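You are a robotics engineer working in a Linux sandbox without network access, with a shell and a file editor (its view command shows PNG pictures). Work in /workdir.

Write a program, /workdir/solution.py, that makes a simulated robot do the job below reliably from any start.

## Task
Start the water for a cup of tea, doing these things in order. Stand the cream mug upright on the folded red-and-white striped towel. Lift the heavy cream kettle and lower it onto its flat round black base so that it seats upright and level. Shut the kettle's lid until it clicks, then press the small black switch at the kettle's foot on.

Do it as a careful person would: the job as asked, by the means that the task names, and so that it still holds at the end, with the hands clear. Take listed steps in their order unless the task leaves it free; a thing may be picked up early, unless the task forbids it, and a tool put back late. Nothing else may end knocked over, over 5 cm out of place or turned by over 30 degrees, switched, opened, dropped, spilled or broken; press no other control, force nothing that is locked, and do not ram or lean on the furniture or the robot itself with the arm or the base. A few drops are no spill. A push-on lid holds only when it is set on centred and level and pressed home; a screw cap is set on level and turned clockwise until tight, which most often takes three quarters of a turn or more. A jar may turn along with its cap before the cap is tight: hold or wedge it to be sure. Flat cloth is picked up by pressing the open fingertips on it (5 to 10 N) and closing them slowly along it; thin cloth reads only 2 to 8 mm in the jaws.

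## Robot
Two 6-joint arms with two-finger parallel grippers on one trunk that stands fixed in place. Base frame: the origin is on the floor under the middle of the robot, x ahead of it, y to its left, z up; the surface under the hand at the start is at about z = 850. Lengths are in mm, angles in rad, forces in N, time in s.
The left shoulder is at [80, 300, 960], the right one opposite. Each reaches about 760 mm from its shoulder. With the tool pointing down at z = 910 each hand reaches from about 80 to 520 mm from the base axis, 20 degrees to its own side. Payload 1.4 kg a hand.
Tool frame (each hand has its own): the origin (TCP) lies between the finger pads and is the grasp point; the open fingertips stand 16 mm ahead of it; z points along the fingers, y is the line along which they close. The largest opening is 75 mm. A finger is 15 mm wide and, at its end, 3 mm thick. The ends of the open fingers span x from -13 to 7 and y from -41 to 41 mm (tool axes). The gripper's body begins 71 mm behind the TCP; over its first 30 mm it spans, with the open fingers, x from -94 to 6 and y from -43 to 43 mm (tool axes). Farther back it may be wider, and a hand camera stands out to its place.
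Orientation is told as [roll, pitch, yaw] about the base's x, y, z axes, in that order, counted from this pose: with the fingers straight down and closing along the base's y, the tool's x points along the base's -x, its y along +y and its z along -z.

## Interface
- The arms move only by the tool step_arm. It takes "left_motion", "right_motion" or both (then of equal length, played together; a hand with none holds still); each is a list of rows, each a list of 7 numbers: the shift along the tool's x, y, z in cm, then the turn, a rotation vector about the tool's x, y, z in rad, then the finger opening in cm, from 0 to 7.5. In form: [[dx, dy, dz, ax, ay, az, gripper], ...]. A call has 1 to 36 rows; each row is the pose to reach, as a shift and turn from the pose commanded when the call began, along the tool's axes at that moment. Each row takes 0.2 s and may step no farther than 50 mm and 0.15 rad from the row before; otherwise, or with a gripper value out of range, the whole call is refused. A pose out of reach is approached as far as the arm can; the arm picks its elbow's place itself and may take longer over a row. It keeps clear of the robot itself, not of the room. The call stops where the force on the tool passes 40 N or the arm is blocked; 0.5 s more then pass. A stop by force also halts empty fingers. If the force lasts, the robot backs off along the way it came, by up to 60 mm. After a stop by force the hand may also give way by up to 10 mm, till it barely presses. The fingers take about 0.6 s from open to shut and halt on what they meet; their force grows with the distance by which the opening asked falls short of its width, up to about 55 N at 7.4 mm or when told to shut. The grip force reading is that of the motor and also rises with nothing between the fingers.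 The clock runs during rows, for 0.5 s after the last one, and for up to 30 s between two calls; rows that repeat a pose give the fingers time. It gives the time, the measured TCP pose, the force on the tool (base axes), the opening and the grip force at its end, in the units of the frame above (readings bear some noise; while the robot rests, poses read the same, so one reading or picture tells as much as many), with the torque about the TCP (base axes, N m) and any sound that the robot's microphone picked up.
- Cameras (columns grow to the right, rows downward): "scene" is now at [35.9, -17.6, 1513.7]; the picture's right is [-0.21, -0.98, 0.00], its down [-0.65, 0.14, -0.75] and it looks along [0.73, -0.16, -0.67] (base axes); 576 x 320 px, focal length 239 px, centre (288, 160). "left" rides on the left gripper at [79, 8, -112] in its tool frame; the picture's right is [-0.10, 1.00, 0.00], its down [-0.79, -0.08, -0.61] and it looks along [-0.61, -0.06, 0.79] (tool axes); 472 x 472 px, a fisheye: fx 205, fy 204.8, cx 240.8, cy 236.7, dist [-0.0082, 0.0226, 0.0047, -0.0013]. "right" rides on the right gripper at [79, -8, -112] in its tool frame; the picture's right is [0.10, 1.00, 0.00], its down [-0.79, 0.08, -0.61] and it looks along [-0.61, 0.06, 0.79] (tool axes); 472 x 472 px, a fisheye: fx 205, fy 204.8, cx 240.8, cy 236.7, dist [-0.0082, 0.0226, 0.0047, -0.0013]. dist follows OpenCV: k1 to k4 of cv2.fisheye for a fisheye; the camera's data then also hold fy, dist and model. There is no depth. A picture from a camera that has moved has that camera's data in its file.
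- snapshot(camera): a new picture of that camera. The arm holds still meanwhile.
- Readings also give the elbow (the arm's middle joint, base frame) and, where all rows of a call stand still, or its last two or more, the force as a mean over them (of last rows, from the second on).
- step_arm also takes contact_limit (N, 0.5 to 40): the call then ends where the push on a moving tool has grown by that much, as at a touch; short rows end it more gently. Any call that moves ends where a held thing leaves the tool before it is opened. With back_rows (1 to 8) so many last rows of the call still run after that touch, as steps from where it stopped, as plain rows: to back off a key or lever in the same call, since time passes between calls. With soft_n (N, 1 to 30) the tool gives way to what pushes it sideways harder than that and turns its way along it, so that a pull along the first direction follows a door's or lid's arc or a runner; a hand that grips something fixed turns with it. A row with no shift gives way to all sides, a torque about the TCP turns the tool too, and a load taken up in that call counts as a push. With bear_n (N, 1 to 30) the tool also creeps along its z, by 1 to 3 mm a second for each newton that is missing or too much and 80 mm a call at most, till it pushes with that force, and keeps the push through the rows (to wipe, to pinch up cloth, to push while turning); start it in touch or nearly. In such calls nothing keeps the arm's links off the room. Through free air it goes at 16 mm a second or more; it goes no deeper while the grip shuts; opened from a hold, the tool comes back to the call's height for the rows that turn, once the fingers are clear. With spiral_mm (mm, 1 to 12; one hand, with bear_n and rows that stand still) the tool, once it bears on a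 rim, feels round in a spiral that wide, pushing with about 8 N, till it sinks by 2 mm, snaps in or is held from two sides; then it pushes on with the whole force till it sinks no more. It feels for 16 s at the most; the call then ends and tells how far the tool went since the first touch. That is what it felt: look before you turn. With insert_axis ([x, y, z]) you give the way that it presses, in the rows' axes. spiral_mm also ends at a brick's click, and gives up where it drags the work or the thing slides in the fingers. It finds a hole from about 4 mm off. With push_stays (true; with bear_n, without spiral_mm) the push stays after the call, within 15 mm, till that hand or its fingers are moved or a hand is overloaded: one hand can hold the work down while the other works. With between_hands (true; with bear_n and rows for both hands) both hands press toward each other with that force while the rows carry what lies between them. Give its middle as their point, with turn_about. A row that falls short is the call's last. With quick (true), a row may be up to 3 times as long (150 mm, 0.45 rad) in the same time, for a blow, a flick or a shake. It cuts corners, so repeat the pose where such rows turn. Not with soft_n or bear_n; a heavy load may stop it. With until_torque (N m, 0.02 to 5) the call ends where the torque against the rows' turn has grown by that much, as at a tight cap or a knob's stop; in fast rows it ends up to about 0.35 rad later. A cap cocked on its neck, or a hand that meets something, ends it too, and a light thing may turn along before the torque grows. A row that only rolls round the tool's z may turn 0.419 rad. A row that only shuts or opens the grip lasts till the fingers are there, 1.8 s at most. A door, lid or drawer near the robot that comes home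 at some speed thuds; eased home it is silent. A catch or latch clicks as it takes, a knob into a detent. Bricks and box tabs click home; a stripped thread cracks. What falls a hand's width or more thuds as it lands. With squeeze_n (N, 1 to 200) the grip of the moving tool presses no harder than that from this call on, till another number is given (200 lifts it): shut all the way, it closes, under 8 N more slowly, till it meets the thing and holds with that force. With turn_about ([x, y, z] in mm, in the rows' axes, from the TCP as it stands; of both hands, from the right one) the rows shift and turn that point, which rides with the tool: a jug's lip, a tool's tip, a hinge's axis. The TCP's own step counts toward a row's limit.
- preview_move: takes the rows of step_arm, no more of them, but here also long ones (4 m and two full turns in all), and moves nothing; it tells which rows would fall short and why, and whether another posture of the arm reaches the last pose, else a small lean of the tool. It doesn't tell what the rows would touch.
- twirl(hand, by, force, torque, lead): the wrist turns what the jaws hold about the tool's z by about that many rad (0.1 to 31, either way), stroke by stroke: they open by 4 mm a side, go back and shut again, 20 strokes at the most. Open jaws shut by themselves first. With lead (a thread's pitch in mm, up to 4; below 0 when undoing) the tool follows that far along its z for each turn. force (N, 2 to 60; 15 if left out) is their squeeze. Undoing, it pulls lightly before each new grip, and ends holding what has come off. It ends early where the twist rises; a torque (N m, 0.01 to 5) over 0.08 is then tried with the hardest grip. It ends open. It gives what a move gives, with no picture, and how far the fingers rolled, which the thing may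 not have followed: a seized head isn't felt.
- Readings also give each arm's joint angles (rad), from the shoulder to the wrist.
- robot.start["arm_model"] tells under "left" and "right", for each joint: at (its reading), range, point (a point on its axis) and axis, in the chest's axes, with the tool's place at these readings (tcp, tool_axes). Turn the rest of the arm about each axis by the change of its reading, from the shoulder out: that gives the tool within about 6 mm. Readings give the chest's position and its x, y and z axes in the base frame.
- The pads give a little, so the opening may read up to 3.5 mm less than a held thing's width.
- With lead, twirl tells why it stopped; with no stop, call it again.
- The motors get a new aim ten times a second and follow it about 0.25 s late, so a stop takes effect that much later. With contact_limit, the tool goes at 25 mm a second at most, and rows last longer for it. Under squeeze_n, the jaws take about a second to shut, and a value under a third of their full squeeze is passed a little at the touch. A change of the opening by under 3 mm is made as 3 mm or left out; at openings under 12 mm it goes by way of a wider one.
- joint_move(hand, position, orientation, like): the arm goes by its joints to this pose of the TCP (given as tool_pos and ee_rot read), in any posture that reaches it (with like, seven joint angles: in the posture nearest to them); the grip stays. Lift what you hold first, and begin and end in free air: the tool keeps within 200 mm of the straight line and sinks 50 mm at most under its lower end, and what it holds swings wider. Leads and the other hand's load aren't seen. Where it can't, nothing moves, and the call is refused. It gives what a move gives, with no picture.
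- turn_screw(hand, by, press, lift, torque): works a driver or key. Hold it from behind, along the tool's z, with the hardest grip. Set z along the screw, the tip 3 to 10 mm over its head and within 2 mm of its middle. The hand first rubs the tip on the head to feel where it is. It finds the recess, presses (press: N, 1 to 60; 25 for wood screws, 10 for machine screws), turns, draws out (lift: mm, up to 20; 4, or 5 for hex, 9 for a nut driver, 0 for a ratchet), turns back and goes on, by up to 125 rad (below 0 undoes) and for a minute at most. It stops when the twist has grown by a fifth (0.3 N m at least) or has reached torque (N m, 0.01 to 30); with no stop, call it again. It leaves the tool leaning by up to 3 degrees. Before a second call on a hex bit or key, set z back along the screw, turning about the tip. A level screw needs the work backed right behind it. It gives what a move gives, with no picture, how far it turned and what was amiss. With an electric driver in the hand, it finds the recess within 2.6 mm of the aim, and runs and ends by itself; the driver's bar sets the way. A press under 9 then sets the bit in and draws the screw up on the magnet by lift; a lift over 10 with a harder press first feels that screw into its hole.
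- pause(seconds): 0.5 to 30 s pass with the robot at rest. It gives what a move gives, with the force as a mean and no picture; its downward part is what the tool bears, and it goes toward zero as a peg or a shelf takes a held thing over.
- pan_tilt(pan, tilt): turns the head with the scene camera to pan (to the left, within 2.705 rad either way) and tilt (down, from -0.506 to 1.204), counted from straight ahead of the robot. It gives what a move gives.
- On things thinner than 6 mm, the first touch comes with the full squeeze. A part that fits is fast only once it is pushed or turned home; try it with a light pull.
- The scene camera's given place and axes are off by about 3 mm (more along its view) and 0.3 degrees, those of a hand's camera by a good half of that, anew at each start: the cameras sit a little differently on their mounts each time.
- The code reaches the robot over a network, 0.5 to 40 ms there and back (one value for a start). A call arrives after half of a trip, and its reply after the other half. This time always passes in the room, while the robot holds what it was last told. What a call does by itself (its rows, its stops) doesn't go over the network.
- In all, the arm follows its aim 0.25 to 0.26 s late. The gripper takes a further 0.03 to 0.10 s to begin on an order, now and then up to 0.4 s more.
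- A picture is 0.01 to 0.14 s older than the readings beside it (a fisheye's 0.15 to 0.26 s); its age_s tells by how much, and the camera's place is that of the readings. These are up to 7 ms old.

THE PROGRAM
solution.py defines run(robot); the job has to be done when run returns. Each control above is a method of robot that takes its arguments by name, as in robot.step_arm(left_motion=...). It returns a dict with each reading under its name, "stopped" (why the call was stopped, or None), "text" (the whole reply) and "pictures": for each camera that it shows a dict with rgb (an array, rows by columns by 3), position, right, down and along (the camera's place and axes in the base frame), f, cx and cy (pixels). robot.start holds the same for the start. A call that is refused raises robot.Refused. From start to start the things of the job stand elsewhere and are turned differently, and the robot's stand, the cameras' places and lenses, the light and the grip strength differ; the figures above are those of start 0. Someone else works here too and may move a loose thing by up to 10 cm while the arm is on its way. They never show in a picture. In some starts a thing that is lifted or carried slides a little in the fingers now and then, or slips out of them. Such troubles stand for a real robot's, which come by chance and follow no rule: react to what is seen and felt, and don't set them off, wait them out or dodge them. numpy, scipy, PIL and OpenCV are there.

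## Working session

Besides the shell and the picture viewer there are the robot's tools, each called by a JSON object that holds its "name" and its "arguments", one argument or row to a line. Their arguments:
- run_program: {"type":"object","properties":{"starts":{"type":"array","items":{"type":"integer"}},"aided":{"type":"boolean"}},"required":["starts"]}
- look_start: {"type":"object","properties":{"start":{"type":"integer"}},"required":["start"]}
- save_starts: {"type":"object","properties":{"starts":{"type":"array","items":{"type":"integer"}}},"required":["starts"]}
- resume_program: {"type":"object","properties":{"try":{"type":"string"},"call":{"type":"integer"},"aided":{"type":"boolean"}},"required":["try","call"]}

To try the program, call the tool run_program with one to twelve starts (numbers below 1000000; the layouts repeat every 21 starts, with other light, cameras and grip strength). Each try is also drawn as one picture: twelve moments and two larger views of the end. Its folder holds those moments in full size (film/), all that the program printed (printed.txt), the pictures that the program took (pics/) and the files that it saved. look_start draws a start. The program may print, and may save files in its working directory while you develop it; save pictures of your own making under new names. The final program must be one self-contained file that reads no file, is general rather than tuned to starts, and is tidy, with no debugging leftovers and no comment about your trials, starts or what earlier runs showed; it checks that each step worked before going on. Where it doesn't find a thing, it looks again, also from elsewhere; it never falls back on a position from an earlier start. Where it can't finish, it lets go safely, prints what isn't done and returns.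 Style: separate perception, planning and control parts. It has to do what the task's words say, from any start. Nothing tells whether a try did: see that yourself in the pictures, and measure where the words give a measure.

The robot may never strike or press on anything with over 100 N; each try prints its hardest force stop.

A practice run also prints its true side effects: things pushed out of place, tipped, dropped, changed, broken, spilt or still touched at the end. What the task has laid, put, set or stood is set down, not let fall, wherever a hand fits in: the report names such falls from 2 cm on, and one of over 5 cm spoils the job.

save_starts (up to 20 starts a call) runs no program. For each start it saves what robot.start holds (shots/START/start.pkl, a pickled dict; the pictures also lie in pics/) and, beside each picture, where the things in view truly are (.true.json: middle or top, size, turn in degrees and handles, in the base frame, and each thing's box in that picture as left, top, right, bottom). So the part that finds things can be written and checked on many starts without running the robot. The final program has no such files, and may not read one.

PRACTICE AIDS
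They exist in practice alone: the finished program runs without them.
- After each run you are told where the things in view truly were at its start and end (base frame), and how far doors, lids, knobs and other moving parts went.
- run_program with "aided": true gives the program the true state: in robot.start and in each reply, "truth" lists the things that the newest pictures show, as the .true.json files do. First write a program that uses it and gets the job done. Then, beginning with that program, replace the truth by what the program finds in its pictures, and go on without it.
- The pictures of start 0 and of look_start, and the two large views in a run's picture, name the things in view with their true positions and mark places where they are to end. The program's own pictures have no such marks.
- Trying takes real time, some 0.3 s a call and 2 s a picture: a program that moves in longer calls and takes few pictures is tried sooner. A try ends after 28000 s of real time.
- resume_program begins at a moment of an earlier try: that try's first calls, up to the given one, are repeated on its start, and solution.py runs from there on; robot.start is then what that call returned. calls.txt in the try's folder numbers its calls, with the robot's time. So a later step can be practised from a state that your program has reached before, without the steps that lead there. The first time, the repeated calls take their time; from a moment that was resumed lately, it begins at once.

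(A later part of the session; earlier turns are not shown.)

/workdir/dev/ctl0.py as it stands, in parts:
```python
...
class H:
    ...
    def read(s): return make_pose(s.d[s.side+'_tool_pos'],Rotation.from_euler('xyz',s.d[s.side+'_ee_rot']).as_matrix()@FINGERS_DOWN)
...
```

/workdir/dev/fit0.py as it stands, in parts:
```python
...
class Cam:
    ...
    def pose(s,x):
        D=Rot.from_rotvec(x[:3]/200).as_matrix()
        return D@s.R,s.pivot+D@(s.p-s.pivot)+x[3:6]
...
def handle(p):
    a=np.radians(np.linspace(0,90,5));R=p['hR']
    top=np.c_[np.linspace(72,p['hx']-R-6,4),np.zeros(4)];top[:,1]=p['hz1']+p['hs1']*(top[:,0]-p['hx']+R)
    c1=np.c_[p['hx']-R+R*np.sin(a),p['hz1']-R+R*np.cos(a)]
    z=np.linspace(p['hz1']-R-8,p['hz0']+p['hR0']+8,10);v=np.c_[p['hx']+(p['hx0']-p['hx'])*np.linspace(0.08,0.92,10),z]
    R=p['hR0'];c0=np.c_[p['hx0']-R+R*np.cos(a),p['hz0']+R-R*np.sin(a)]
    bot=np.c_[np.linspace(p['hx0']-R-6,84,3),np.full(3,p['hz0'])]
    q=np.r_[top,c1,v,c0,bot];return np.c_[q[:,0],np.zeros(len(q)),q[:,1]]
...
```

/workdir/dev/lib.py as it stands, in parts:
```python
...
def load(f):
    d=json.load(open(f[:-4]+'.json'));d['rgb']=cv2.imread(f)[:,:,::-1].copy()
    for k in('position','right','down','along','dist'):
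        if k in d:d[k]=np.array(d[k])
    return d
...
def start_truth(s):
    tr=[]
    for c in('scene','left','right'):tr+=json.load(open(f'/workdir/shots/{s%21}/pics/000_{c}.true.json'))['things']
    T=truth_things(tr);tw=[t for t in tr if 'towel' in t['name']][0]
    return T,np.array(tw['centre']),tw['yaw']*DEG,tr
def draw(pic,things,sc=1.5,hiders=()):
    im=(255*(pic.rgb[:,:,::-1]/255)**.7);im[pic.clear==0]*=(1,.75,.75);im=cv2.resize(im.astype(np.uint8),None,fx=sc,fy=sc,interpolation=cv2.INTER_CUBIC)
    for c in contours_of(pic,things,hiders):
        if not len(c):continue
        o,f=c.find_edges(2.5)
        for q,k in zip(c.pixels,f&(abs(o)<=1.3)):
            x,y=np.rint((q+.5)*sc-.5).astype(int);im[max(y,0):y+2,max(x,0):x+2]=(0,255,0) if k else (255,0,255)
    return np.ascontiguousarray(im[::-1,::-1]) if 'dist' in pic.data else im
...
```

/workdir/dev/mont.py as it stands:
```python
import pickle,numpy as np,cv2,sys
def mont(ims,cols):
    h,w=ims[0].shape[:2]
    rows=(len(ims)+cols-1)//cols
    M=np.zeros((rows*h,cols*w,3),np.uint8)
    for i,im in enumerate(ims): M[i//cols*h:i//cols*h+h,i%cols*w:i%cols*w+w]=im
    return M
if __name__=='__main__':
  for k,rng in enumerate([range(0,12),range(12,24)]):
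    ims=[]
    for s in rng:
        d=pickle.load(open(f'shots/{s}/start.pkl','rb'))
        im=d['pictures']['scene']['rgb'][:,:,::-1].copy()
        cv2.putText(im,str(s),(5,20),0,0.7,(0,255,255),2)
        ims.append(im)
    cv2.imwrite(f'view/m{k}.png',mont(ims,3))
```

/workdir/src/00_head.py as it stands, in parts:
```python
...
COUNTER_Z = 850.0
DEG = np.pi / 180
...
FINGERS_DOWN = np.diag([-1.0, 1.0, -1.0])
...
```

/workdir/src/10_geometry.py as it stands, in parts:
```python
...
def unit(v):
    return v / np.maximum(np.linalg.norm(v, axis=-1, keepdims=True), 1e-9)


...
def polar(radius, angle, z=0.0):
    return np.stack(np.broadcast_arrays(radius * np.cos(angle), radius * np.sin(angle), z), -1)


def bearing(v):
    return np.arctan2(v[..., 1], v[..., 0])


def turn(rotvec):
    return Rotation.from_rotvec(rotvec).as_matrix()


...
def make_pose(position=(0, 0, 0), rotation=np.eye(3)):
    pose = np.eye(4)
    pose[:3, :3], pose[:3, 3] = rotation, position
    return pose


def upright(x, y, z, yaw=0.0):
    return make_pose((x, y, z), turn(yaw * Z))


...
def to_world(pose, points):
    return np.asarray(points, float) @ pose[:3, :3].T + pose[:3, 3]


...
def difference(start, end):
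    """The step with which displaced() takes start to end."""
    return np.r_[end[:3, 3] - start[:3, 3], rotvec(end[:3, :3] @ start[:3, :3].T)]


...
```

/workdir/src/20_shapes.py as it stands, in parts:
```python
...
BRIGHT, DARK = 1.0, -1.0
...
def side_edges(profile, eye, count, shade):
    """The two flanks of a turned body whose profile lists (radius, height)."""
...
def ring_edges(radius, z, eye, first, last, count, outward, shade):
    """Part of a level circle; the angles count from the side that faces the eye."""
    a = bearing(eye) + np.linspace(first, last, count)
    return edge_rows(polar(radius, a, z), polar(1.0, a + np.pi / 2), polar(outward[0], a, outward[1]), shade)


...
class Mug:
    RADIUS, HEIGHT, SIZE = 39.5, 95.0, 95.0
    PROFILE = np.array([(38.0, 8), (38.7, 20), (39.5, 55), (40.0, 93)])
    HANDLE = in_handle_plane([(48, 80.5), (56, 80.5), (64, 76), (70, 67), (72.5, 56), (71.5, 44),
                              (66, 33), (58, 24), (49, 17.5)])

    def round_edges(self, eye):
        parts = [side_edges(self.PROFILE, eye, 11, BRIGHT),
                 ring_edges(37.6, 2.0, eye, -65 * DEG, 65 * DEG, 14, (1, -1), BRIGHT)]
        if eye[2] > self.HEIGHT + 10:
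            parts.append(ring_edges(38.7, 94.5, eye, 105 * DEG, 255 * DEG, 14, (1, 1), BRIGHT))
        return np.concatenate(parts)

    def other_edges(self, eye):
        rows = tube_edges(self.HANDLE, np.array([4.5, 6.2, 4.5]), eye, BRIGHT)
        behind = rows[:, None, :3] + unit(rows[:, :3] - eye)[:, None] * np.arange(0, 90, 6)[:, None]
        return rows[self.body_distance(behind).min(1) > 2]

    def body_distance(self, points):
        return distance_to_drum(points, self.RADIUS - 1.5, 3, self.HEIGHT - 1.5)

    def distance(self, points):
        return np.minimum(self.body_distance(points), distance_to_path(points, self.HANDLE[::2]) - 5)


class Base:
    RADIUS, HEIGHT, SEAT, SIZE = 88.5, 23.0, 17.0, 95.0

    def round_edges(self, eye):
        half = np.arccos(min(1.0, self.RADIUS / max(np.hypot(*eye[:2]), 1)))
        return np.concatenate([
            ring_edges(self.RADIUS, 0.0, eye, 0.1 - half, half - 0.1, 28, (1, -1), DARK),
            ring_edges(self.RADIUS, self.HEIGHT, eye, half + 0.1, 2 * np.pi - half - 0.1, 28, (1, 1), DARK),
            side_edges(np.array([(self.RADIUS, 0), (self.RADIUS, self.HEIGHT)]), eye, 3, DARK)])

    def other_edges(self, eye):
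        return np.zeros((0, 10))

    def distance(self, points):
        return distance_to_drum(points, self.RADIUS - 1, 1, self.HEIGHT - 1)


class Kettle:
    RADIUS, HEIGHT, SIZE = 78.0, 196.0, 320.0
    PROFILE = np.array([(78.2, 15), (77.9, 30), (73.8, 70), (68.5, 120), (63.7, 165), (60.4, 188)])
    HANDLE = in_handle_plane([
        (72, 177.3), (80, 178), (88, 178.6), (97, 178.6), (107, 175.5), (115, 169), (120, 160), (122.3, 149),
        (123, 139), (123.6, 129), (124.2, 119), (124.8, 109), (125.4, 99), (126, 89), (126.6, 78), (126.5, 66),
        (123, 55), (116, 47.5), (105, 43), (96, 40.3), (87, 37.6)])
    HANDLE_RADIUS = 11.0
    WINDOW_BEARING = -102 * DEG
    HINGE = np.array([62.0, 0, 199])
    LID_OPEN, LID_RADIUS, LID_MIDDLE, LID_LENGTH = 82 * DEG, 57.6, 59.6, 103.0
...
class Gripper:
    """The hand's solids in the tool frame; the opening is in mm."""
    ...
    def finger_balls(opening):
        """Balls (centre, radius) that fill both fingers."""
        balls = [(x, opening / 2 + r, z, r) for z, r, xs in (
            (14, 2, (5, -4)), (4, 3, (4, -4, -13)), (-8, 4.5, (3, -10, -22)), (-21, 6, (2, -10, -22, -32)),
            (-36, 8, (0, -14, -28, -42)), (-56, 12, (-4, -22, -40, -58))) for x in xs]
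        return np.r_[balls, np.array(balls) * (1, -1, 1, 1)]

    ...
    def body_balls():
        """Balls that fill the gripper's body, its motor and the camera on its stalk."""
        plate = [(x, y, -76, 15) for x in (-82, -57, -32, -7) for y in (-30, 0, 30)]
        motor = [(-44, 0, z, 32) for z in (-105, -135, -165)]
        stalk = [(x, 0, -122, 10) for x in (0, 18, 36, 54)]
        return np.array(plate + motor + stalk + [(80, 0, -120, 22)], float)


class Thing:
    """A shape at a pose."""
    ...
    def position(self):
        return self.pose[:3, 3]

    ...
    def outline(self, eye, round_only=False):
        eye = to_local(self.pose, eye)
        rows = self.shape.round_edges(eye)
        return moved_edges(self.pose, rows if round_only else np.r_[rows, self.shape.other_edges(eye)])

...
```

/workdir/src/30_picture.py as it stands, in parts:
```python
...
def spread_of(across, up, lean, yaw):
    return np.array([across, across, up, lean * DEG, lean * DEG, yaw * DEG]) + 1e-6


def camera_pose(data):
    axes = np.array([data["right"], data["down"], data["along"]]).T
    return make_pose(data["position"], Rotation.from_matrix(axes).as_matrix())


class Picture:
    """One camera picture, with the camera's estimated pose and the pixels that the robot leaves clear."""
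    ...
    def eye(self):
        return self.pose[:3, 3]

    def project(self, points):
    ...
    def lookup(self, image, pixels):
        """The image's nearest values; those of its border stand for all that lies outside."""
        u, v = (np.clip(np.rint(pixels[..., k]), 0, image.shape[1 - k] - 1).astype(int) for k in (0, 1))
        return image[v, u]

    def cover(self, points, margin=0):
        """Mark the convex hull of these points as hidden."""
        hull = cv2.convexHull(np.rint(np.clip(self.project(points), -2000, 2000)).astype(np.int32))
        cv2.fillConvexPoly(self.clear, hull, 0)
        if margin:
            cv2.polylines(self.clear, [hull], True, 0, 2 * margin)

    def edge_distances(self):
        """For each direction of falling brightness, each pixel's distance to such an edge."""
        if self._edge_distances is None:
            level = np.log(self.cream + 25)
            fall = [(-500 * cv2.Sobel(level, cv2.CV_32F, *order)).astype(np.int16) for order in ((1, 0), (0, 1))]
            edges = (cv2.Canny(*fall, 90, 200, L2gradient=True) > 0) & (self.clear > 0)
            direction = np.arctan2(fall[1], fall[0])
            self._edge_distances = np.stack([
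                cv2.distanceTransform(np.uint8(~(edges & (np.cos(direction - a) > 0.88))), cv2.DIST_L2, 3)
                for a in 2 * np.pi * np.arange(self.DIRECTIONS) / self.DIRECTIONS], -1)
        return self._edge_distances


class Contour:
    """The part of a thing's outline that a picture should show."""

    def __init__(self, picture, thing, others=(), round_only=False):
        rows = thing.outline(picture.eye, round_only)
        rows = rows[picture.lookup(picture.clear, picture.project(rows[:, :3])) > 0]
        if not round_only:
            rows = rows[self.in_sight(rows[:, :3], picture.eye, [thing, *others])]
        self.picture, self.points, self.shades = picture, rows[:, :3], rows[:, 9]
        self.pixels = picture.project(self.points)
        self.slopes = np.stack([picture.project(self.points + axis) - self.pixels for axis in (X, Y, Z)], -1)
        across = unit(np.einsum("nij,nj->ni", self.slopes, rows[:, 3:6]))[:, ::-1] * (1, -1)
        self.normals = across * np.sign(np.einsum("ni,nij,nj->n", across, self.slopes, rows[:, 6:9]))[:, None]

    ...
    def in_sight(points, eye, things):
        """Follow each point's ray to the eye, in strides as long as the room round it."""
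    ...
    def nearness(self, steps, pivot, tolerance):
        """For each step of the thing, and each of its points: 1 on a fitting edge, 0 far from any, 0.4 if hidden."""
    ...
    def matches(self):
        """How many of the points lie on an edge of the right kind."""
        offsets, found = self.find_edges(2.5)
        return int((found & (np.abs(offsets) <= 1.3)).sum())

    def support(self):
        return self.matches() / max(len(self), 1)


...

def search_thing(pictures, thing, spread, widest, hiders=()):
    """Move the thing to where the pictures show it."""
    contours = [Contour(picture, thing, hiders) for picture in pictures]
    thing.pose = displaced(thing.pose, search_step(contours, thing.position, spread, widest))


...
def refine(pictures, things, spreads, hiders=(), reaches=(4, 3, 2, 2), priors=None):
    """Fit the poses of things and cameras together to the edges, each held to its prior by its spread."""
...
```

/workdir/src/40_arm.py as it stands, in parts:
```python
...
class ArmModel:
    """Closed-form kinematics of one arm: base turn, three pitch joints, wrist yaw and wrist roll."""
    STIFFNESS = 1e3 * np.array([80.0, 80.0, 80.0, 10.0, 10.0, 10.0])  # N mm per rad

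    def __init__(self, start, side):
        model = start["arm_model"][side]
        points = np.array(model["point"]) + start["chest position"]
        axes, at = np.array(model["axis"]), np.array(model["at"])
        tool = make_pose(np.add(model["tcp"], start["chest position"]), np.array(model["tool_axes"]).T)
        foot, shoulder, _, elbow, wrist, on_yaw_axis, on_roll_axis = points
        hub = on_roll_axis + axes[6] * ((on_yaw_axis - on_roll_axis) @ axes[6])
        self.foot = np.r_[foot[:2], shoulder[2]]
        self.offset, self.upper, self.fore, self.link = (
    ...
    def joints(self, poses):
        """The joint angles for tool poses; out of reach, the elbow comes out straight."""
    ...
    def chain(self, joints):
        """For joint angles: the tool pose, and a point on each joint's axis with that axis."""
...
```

View /workdir/view/v.png

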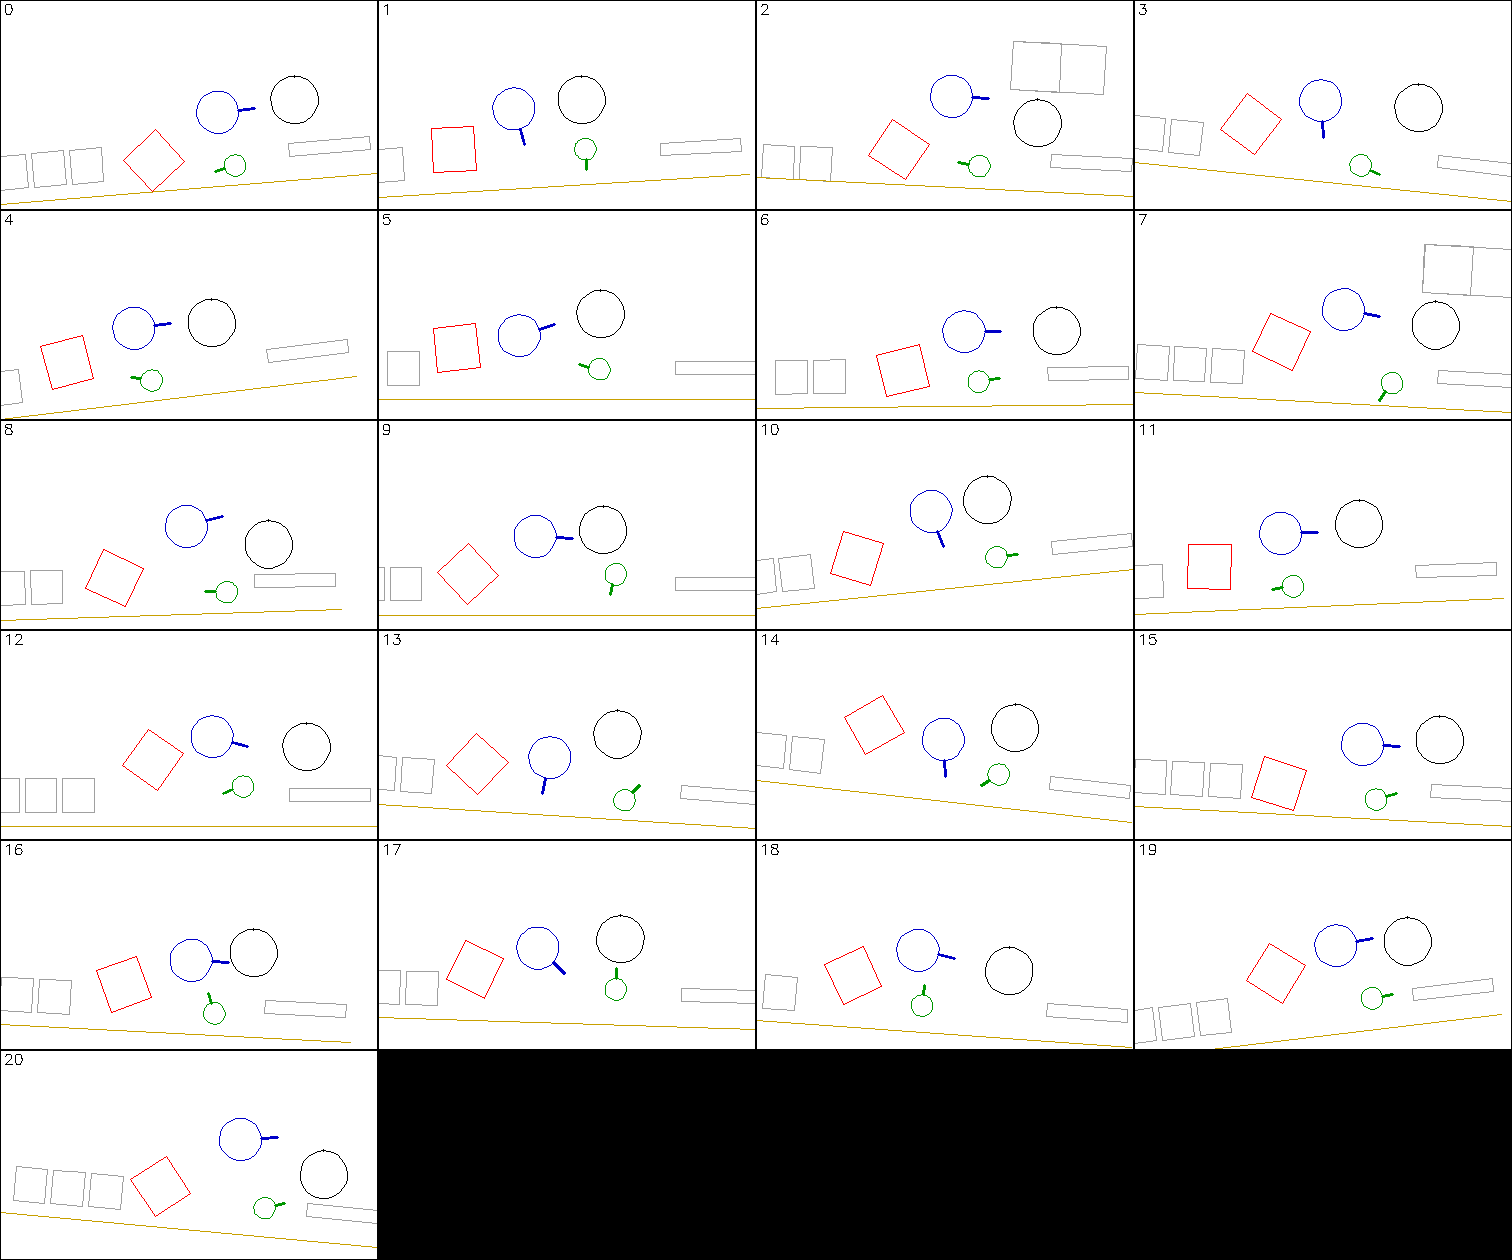

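```bash
cd /workdir && python3 - <<'E'
import re
s=open('src/20_shapes.py').read()
s=s.replace('''        parts = [side_edges(self.PROFILE, eye, 11, BRIGHT),
                 ring_edges(37.6, 2.0, eye, -65 * DEG, 65 * DEG, 14, (1, -1), BRIGHT)]
        if eye[2] > self.HEIGHT + 10:
            parts.append(ring_edges(38.7, 94.5, eye, 105 * DEG, 255 * DEG, 14, (1, 1), BRIGHT))
        return np.concatenate(parts)
''','''        top = np.pi * (eye[2] > self.HEIGHT)
        return np.concatenate([side_edges(self.PROFILE, eye, 11, BRIGHT),
                               ring_edges(37.6, 2.0, eye, -65 * DEG, 65 * DEG, 14, (1, -1), BRIGHT),
                               ring_edges(38.7, 94.5, eye, top - 68 * DEG, top + 68 * DEG, 14, (0.3, 1), BRIGHT)])
''')
s=s.replace('''    RADIUS, HEIGHT, SIZE = 39.5, 95.0, 95.0
''','''    RADIUS, HEIGHT, SIZE, SHADE = 39.5, 95.0, 95.0, BRIGHT
    WEIGHT, MASS_CENTRE = 3.0, np.array([4.0, 0, 45])
''')
s=s.replace("    RADIUS, HEIGHT, SEAT, SIZE = 88.5, 23.0, 17.0, 95.0\n","    RADIUS, HEIGHT, SIZE, SHADE = 88.5, 23.0, 95.0, DARK\n    SEAT = 17.0\n")
s=s.replace("    RADIUS, HEIGHT, SIZE = 78.0, 196.0, 320.0\n","    RADIUS, HEIGHT, SIZE, SHADE = 78.0, 196.0, 320.0, BRIGHT\n    WEIGHT, MASS_CENTRE = 14.0, np.array([8.0, 0, 80])\n")
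s=s.replace('''class Kettle:''','''class Towel:
    RADIUS, HEIGHT, SIZE = 113.0, 17.0, 115.0
    SIDE = 160.0

    def distance(self, points):
        out = np.abs(points - self.HEIGHT / 2 * Z) - np.array([self.SIDE, self.SIDE, self.HEIGHT]) / 2
        return np.linalg.norm(np.maximum(out, 0), axis=-1) + np.minimum(out.max(-1), 0)


class Kettle:''')
open('src/20_shapes.py','w').write(s)
s=open('src/30_picture.py').read()
s=s.replace('''    def edge_distances(self):''','''    def cover_balls(self, balls):
        """Mark these balls (centre, radius) as hidden."""
        for centre, radius in zip(balls[:, :3], balls[:, 3]):
            ray = unit(centre - self.eye)
            if ray @ self.pose[:3, 2] > 0.35 and np.linalg.norm(centre - self.eye) > 1.5 * radius:
                across = unit(np.cross(ray, self.pose[:3, 1]))
                self.cover(centre + polar(radius, np.arange(10) * np.pi / 5)[:, :2] @ [across, np.cross(ray, across)])

    def edge_distances(self):''')
open('src/30_picture.py','w').write(s)
s=open('src/40_arm.py').read()
s+='''
    def link_balls(self, joints):
        """Balls (centre, radius) that fill the arm from the shoulder to the wrist."""
        points = self.chain(joints)[1]
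        centres = np.concatenate([np.linspace(points[..., k, :], points[..., k + 1, :], count, axis=-2)
                                  for k, count in ((1, 7), (2, 7), (3, 3))], -2)
        return np.concatenate([centres, np.full(centres.shape[:-1] + (1,), self.LINK_RADIUS)], -1)
'''
s=s.replace("# N mm per rad\n","# N mm per rad\n    LINK_RADIUS = 42.0\n")
open('src/40_arm.py','w').write(s)
E
cat > src/35_finding.py <<'E'
WORKTOP = np.array([(330.0, -720.0), (930.0, 720.0)])  # corners of the area that is searched
SHAPES = {"kettle": Kettle, "mug": Mug, "base": Base}


def likely_places(picture, thing, count):
    """The spots on the counter where the thing's round outline lies best on edges."""
    tile = np.stack(np.meshgrid(*[np.arange(-56.0, 57, 8)] * 2), -1).reshape(-1, 2)
    steps = np.c_[tile, np.zeros((len(tile), 4))]
    spots, merits = [], []
    for x in np.arange(WORKTOP[0, 0] + 60, WORKTOP[1, 0], 120):
        for y in np.arange(WORKTOP[0, 1] + 60, WORKTOP[1, 1], 120):
            contour = Contour(picture, thing.at(upright(x, y, COUNTER_Z)), whole=True)
            spots.append(tile + (x, y))
            merits.append(contour.nearness(steps, np.array([x, y, COUNTER_Z]), 2.0).mean(1))
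    spots, merits, best = np.concatenate(spots), np.concatenate(merits), []
    for _ in range(count):
        best.append(spots[merits.argmax()])
        merits = np.where(np.linalg.norm(spots - best[-1], axis=1) < 40, 0, merits)
    return best


def has_its_shade(picture, thing):
    """Whether the thing's body shows as bright or as dark as it should, compared with the counter."""
    shape, facing = thing.shape, bearing(picture.eye - thing.position)
    angles, shares = (a.ravel() for a in np.meshgrid(np.linspace(-0.9, 0.9, 7), np.linspace(0.3, 0.9, 4)))
    body = picture.project(thing.position + polar(0.85 * shape.RADIUS, facing + angles, shares * shape.HEIGHT))
    counter = picture.project(np.c_[np.stack(np.meshgrid(np.arange(450, 800, 20), np.arange(-500, 500, 20)), -1)
                                    .reshape(-1, 2), np.full(900, COUNTER_Z)])
    levels = [picture.lookup(picture.cream, pixels)[picture.lookup(picture.clear, pixels) > 0]
              for pixels in (body, counter)]
    if min(map(len, levels)) < 6:
        return False
    ratio = np.median(levels[0]) / np.median(levels[1])
    return ratio > 1.05 if shape.SHADE == BRIGHT else ratio < 0.7


def face_handle(picture, thing, hiders):
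    """Turn the thing about its axis to where the picture shows its handle."""
    def merit(yaw):
        contour = Contour(picture, thing.at(upright(*thing.position, yaw)), hiders)
        return (contour.nearness(np.zeros((1, 6)), thing.position, 1.5) - 0.5).sum()

    thing.pose = upright(*thing.position, max(np.arange(0, 360, 6) * DEG, key=merit))


def is_shown(picture, thing, hiders=(), least=0.6):
    contour = Contour(picture, thing, hiders)
    return len(contour) >= 20 and contour.support() >= least


def find_thing(picture, name, hiders):
    """Search the counter for the mug, the kettle or the base; None if the picture doesn't show it."""
    best, best_merit = None, 0
    template = Thing(name, SHAPES[name](), np.eye(4))
    for spot in likely_places(picture, template, 4):
        thing = template.at(upright(*spot, COUNTER_Z))
        if not has_its_shade(picture, thing) or any(t.distance(thing.position[None] + 10 * Z)[0] < 20 for t in hiders):
            continue
        search_thing([picture], thing, spread_of(6, 0, 0, 0), 2.5, hiders, whole=True)
        if name != "base":
            face_handle(picture, thing, hiders)
        refine([picture], [thing], [spread_of(5, 0, 0, 6)], hiders, reaches=(3, 2, 2))
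        contour = Contour(picture, thing, hiders)
        merit = contour.matches() - 0.6 * len(contour)
        if len(contour) >= 20 and merit > best_merit:
            best, best_merit = thing, merit
    return best


def find_towel(picture, hiders):
    """Search the counter, seen from above, for a square of red and white stripes."""
    cell, top = 4.0, COUNTER_Z + Towel.HEIGHT - 2
    x, y = np.meshgrid(*(np.arange(low, high, cell) for low, high in WORKTOP.T), indexing="ij")
    points = np.stack([x, y, np.full(x.shape, top)], -1)
    pixels = picture.project(points)
    colour = cv2.remap(picture.rgb, pixels.astype(np.float32), None, cv2.INTER_LINEAR)
    seen = picture.lookup(picture.clear, pixels) > 0
    colour /= np.median(colour[seen], axis=0) + 1
    red = seen & (colour[..., 0] > 1.55 * colour[..., 1:].max(-1)) & (colour[..., 0] > 0.5)
    cloth = cv2.morphologyEx(np.uint8(red), cv2.MORPH_CLOSE, np.ones((9, 9), np.uint8)) > 0
    white = cloth & ~red & (colour.min(-1) > 0.85)
    near = cv2.dilate(np.uint8(red), np.ones((21, 21), np.uint8)) > 0
    if hiders and near.any():
        seen[near] &= Contour.in_sight(points[near], picture.eye, hiders)
    evidence = np.where(seen, np.where(cloth, 1.0, -0.6), 0).astype(np.float32)
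    offsets = np.stack(np.meshgrid(*[np.arange(-36, 37) * cell] * 2, [0], indexing="ij"), -1)[:, :, 0]
    best, best_merit = None, 0.45
    for yaw in np.arange(0, 90, 7.5) * DEG:
        out = np.abs(offsets @ turn(yaw * Z)).max(-1) - Towel.SIDE / 2
        inside, rim = np.float32(out < 0), np.float32((out > 4) & (out < 24))
        sums = [cv2.filter2D(np.float32(image), -1, kernel / inside.sum(), borderType=cv2.BORDER_CONSTANT)
                for image, kernel in ((evidence, inside), (cloth, rim), (white, inside))]
        merit = (sums[0] - sums[1]) * (sums[2] > 0.05)
        at = np.unravel_index(merit.argmax(), merit.shape)
        if merit[at] > best_merit:
            best, best_merit = Thing("towel", Towel(), upright(x[at], y[at], COUNTER_Z, yaw)), merit[at]
    return best


E
python3 - <<'E'
s=open('/workdir/src/30_picture.py').read()
s=s.replace('''    def __init__(self, picture, thing, others=(), round_only=False):
        rows = thing.outline(picture.eye, round_only)
        rows = rows[picture.lookup(picture.clear, picture.project(rows[:, :3])) > 0]
        if not round_only:
            rows''','''    def __init__(self, picture, thing, others=(), whole=False):
        """With whole, it is all of the outline that doesn't depend on the thing's turn, hidden or not."""
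        rows = thing.outline(picture.eye, round_only=whole)
        if not whole:
            rows = rows[picture.lookup(picture.clear, picture.project(rows[:, :3])) > 0]
            rows''')
s=s.replace('''def search_thing(pictures, thing, spread, widest, hiders=()):
    """Move the thing to where the pictures show it."""
    contours = [Contour(picture, thing, hiders) for picture in pictures]''','''def search_thing(pictures, thing, spread, widest, hiders=(), whole=False):
    """Move the thing to where the pictures show it."""
    contours = [Contour(picture, thing, hiders, whole) for picture in pictures]''')
open('/workdir/src/30_picture.py','w').write(s)
E
cat > dev/t_find.py <<'E'
from lib import *
def scene_pic(st):
    d=st['pictures']['scene'];p=Picture(d,camera_pose(d),spread_of(0,0,0,0))
    for side in('left','right'):
        A=ArmModel(st,side);tool=make_pose(st[side+'_tool_pos'],Rotation.from_euler('xyz',st[side+'_ee_rot']).as_matrix()@FINGERS_DOWN)
        b=np.r_[Gripper.finger_balls(75),Gripper.body_balls()];b=np.c_[to_world(tool,b[:,:3]),b[:,3]+10]
        p.cover_balls(np.r_[b,A.link_balls(A.joints(tool))+(0,0,0,10)])
    return p
ims=[]
for s in map(int,sys.argv[1:]):
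    st=pickle.load(open(f'shots/{s}/start.pkl','rb'));p=scene_pic(st);T,tw,ty,_=start_truth(s);t0=time.time();found=[];out=f'{s:2d} '
    for n in SHAPES:
        t=find_thing(p,n,found)
        if t is None: out+=f'{n} NONE ({len(Contour(p,T[n],found))})| ';continue
        c=Contour(p,t,found);found.append(t);e=difference(T[n].pose,t.pose);out+=f'{n} {e[0]:.0f} {e[1]:.0f} {e[5]/DEG:.0f} {c.matches()}/{len(c)} | '
    t=find_towel(p,found);out+='towel '+('NONE' if t is None else str((t.position-tw)[:2].round()))
    print(out,f'{time.time()-t0:.1f}s');ims.append(draw(p,found,1))
cv2.imwrite('view/v.png',mont(ims[:6],2))
E
python3 dev/t_find.py $(seq 0 39)
```

```text
 0 kettle 7 6 0 155/161 | mug 8 2 2 62/66 | base 11 4 0 34/34 | towel [-9. -4.] 3.1s
 1 kettle 4 -4 -0 139/152 | mug 5 -3 -0 52/53 | base 5 -2 0 51/55 | towel NONE 2.4s
 2 kettle 3 4 0 145/161 | mug 5 2 3 62/67 | base 5 3 0 28/31 | towel [-17.   3.] 2.4s
 3 kettle 1 2 -1 145/152 | mug 2 2 -3 63/67 | base -1 4 0 33/36 | towel [-8. -4.] 3.9s
 4 kettle 4 0 0 144/160 | mug 4 2 0 66/67 | base 3 -3 0 62/62 | towel NONE 2.4s
 5 kettle -1 1 1 155/161 | mug 1 -0 2 62/67 | base -2 -1 0 55/62 | towel NONE 2.1s
 6 kettle -2 -1 -0 145/161 | mug 1 -3 -2 65/67 | base 68 870 -0 21/22 | towel [-8. -5.] 2.6s
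 7 kettle 2 -2 -0 157/160 | mug 0 -1 -0 46/46 | base 52 878 -0 18/21 | towel [-4. -4.] 1.9s
 8 kettle -0 6 0 150/161 | mug 2 3 3 65/67 | base 3 5 0 39/39 | towel NONE 2.0s
 9 kettle 4 2 1 150/159 | mug 3 -1 1 52/53 | base 4 1 0 56/56 | towel NONE 2.0s
10 kettle 8 -1 -0 137/149 | mug 7 -4 -3 67/68 | base 8 -3 0 61/62 | towel NONE 2.4s
11 kettle 4 5 1 151/159 | mug 5 4 2 63/67 | base 5 3 0 60/62 | towel NONE 2.0s
12 kettle 13 -3 0 153/159 | mug 9 -4 2 64/65 | base 236 31 -0 34/53 | towel [ 1. -3.] 2.3s
13 kettle 1 3 0 130/148 | mug 4 1 4 55/58 | base 2 3 0 61/62 | towel NONE 2.4s
14 kettle -3 2 0 149/153 | mug 1 2 1 55/59 | base -2 3 -0 51/53 | towel [-23.  -8.] 3.1s
15 kettle 6 1 -0 155/161 | mug 4 -0 -1 61/65 | base 5 1 0 43/45 | towel [-7.  4.] 2.5s
16 kettle 1 6 0 148/161 | mug 4 5 2 58/61 | base 3 5 0 56/58 | towel [-14.  22.] 2.8s
17 kettle 5 -2 -0 140/148 | mug 5 -2 -1 53/57 | base 3 -3 0 50/54 | towel NONE 3.6s
18 kettle -1 4 0 147/157 | mug 2 3 -0 55/59 | base -2 5 0 49/49 | towel NONE 2.4s
19 kettle 4 -2 -0 153/161 | mug 5 -5 -1 62/64 | base 5 -3 0 50/54 | towel [-6. -8.] 2.0s
20 kettle 3 -0 -1 150/161 | mug 3 -3 -91 44/45 | base 274 -29 -0 48/62 | towel [-11.  10.] 2.9s
21 kettle -4 3 -1 156/161 | mug -4 2 2 62/65 | base -7 2 0 33/33 | towel [-17.  -4.] 1.5s
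22 kettle -4 4 0 141/152 | mug -0 2 0 53/53 | base -2 4 0 54/55 | towel NONE 2.0s
23 kettle 0 5 -0 148/161 | mug 2 4 2 63/67 | base 0 6 0 31/33 | towel [-9.  3.] 3.7s
24 kettle 4 2 -0 148/153 | mug 3 1 -3 63/67 | base 1 5 0 33/35 | towel [-4.  0.] 3.3s
25 kettle -4 -2 -0 140/160 | mug -2 -0 2 66/67 | base -5 -4 0 62/62 | towel NONE 2.5s
26 kettle 8 9 1 154/161 | mug 8 5 2 63/67 | base 9 4 0 55/62 | towel NONE 2.1s
27 kettle 8 2 -1 144/161 | mug 8 1 -2 66/67 | base 257 45 -0 44/62 | towel [0. 3.] 2.5s
28 kettle 1 1 -0 155/161 | mug 3 1 0 43/43 | base 246 619 -0 39/62 | towel [-8. -4.] 3.3s
29 kettle 6 7 0 149/161 | mug 6 6 2 64/67 | base 6 6 0 41/41 | towel NONE 2.5s
30 kettle 2 1 0 154/159 | mug 3 -1 0 52/53 | base 2 1 0 55/56 | towel NONE 1.9s
31 kettle -0 -6 0 139/149 | mug 0 -7 -3 67/68 | base -2 -7 0 56/62 | towel NONE 2.4s
32 kettle 1 -0 1 150/160 | mug 2 -1 2 64/67 | base 1 -2 0 62/62 | towel NONE 2.2s
33 kettle 5 -0 0 152/159 | mug 5 -0 2 62/65 | base 233 42 -0 44/58 | towel [-7. -7.] 2.0s
34 kettle 1 4 -0 129/147 | mug 2 2 -1 53/59 | base 1 4 0 61/62 | towel NONE 2.4s
35 kettle 2 -1 -0 151/153 | mug 4 -2 0 56/59 | base 4 -4 0 52/53 | towel [-7. -4.] 2.3s
36 kettle 5 -0 0 156/161 | mug 5 -3 -2 62/65 | base 8 -1 0 43/45 | towel [-7.  0.] 2.0s
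37 kettle -1 3 0 155/161 | mug 2 3 3 60/61 | base 1 2 0 60/60 | towel [-10.   2.] 3.1s
38 kettle -4 2 -0 126/141 | mug 0 4 -0 54/57 | base -7 5 -0 50/53 | towel NONE 1.8s
39 kettle -0 2 1 146/158 | mug 1 -0 -1 53/59 | base -1 -1 0 49/49 | towel NONE 1.9s
```

```bash
cd /workdir && ls src && python3 dev/t_find.py 1 4 6 12 16 20
```

```text
00_head.py
10_geometry.py
20_shapes.py
30_picture.py
35_finding.py
40_arm.py
 1 kettle 4 -4 -0 139/152 | mug 5 -3 -0 52/53 | base 5 -2 0 51/55 | towel NONE 2.2s
 4 kettle 4 0 0 144/160 | mug 4 2 0 66/67 | base 3 -3 0 62/62 | towel NONE 1.9s
 6 kettle -2 -1 -0 145/161 | mug 1 -3 -2 65/67 | base 68 870 -0 21/22 | towel [-8. -5.] 2.6s
12 kettle 13 -3 0 153/159 | mug 9 -4 2 64/65 | base 236 31 -0 34/53 | towel [ 1. -3.] 2.6s
16 kettle 1 6 0 148/161 | mug 4 5 2 58/61 | base 3 5 0 56/58 | towel [-14.  22.] 1.9s
20 kettle 3 -0 -1 150/161 | mug 3 -3 -91 44/45 | base 274 -29 -0 48/62 | towel [-11.  10.] 1.8s
```

View /workdir/view/v.png

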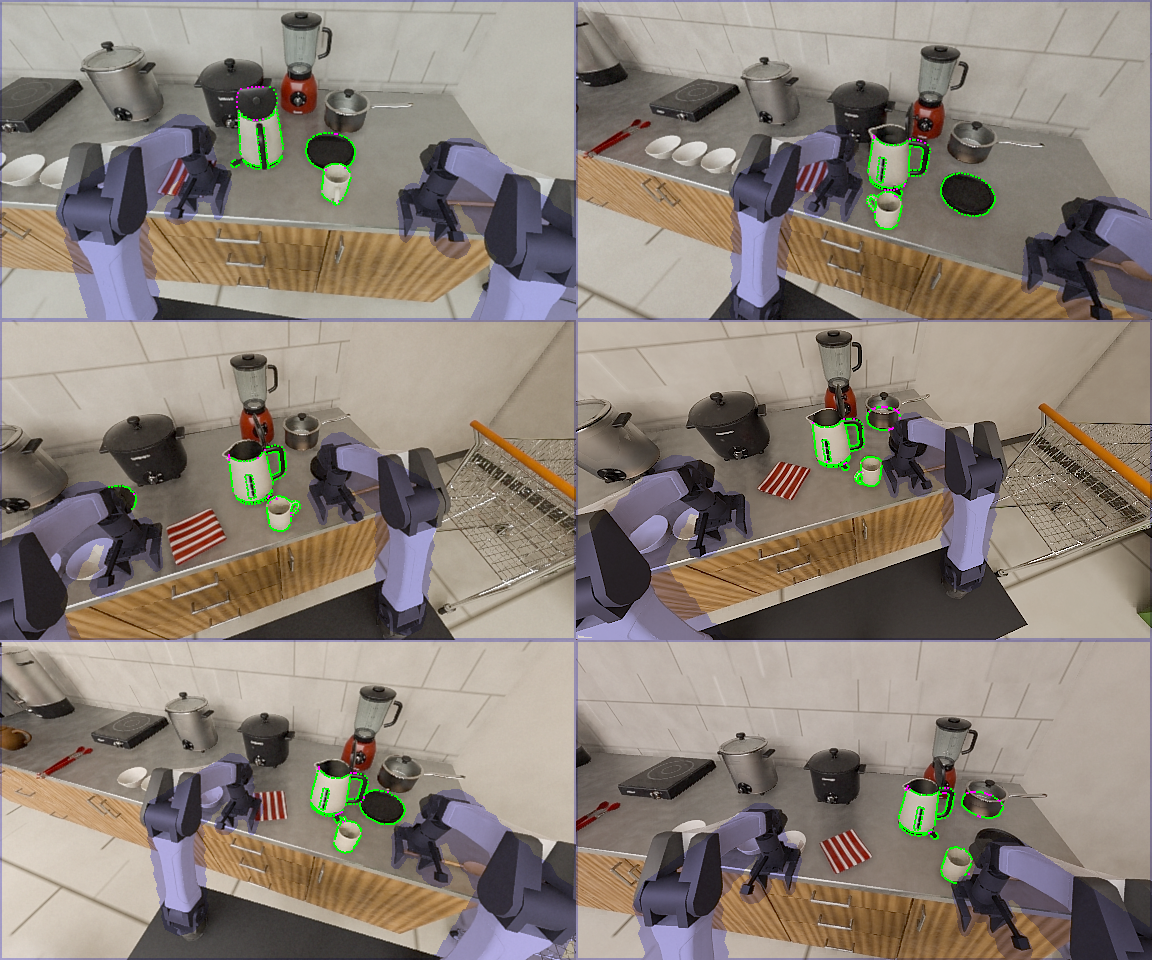

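```bash
cd /workdir && grep -ho "stop=[^{]*{[^}]*}" runs/*/printed.txt | sort | uniq -c | cut -c1-400; python3 - <<'E'
import pickle,numpy as np
st=pickle.load(open('shots/0/start.pkl','rb'))
print(np.degrees(st['arm_model']['left']['range']).round().tolist()); print(list(st.keys()))
E
```

```text
      2 stop=None {'heard': 'click'}
    116 stop=None {}
[[-148.0, 173.0], [-88.0, 118.0], [0.0, 0.0], [2.0, 175.0], [-88.0, 88.0], [2.0, 178.0], [-118.0, 118.0]]
['stopped', 'text', 'time_s', 'left_tool_pos', 'left_ee_rot', 'left_contact_force', 'left_ft_torque', 'left_width', 'left_gripper_force', 'left_joint angles', 'left_elbow', 'right_tool_pos', 'right_ee_rot', 'right_contact_force', 'right_ft_torque', 'right_width', 'right_gripper_force', 'right_joint angles', 'right_elbow', 'chest position', 'chest axes', 'head pan, tilt', 'pictures', 'arm_model']
```

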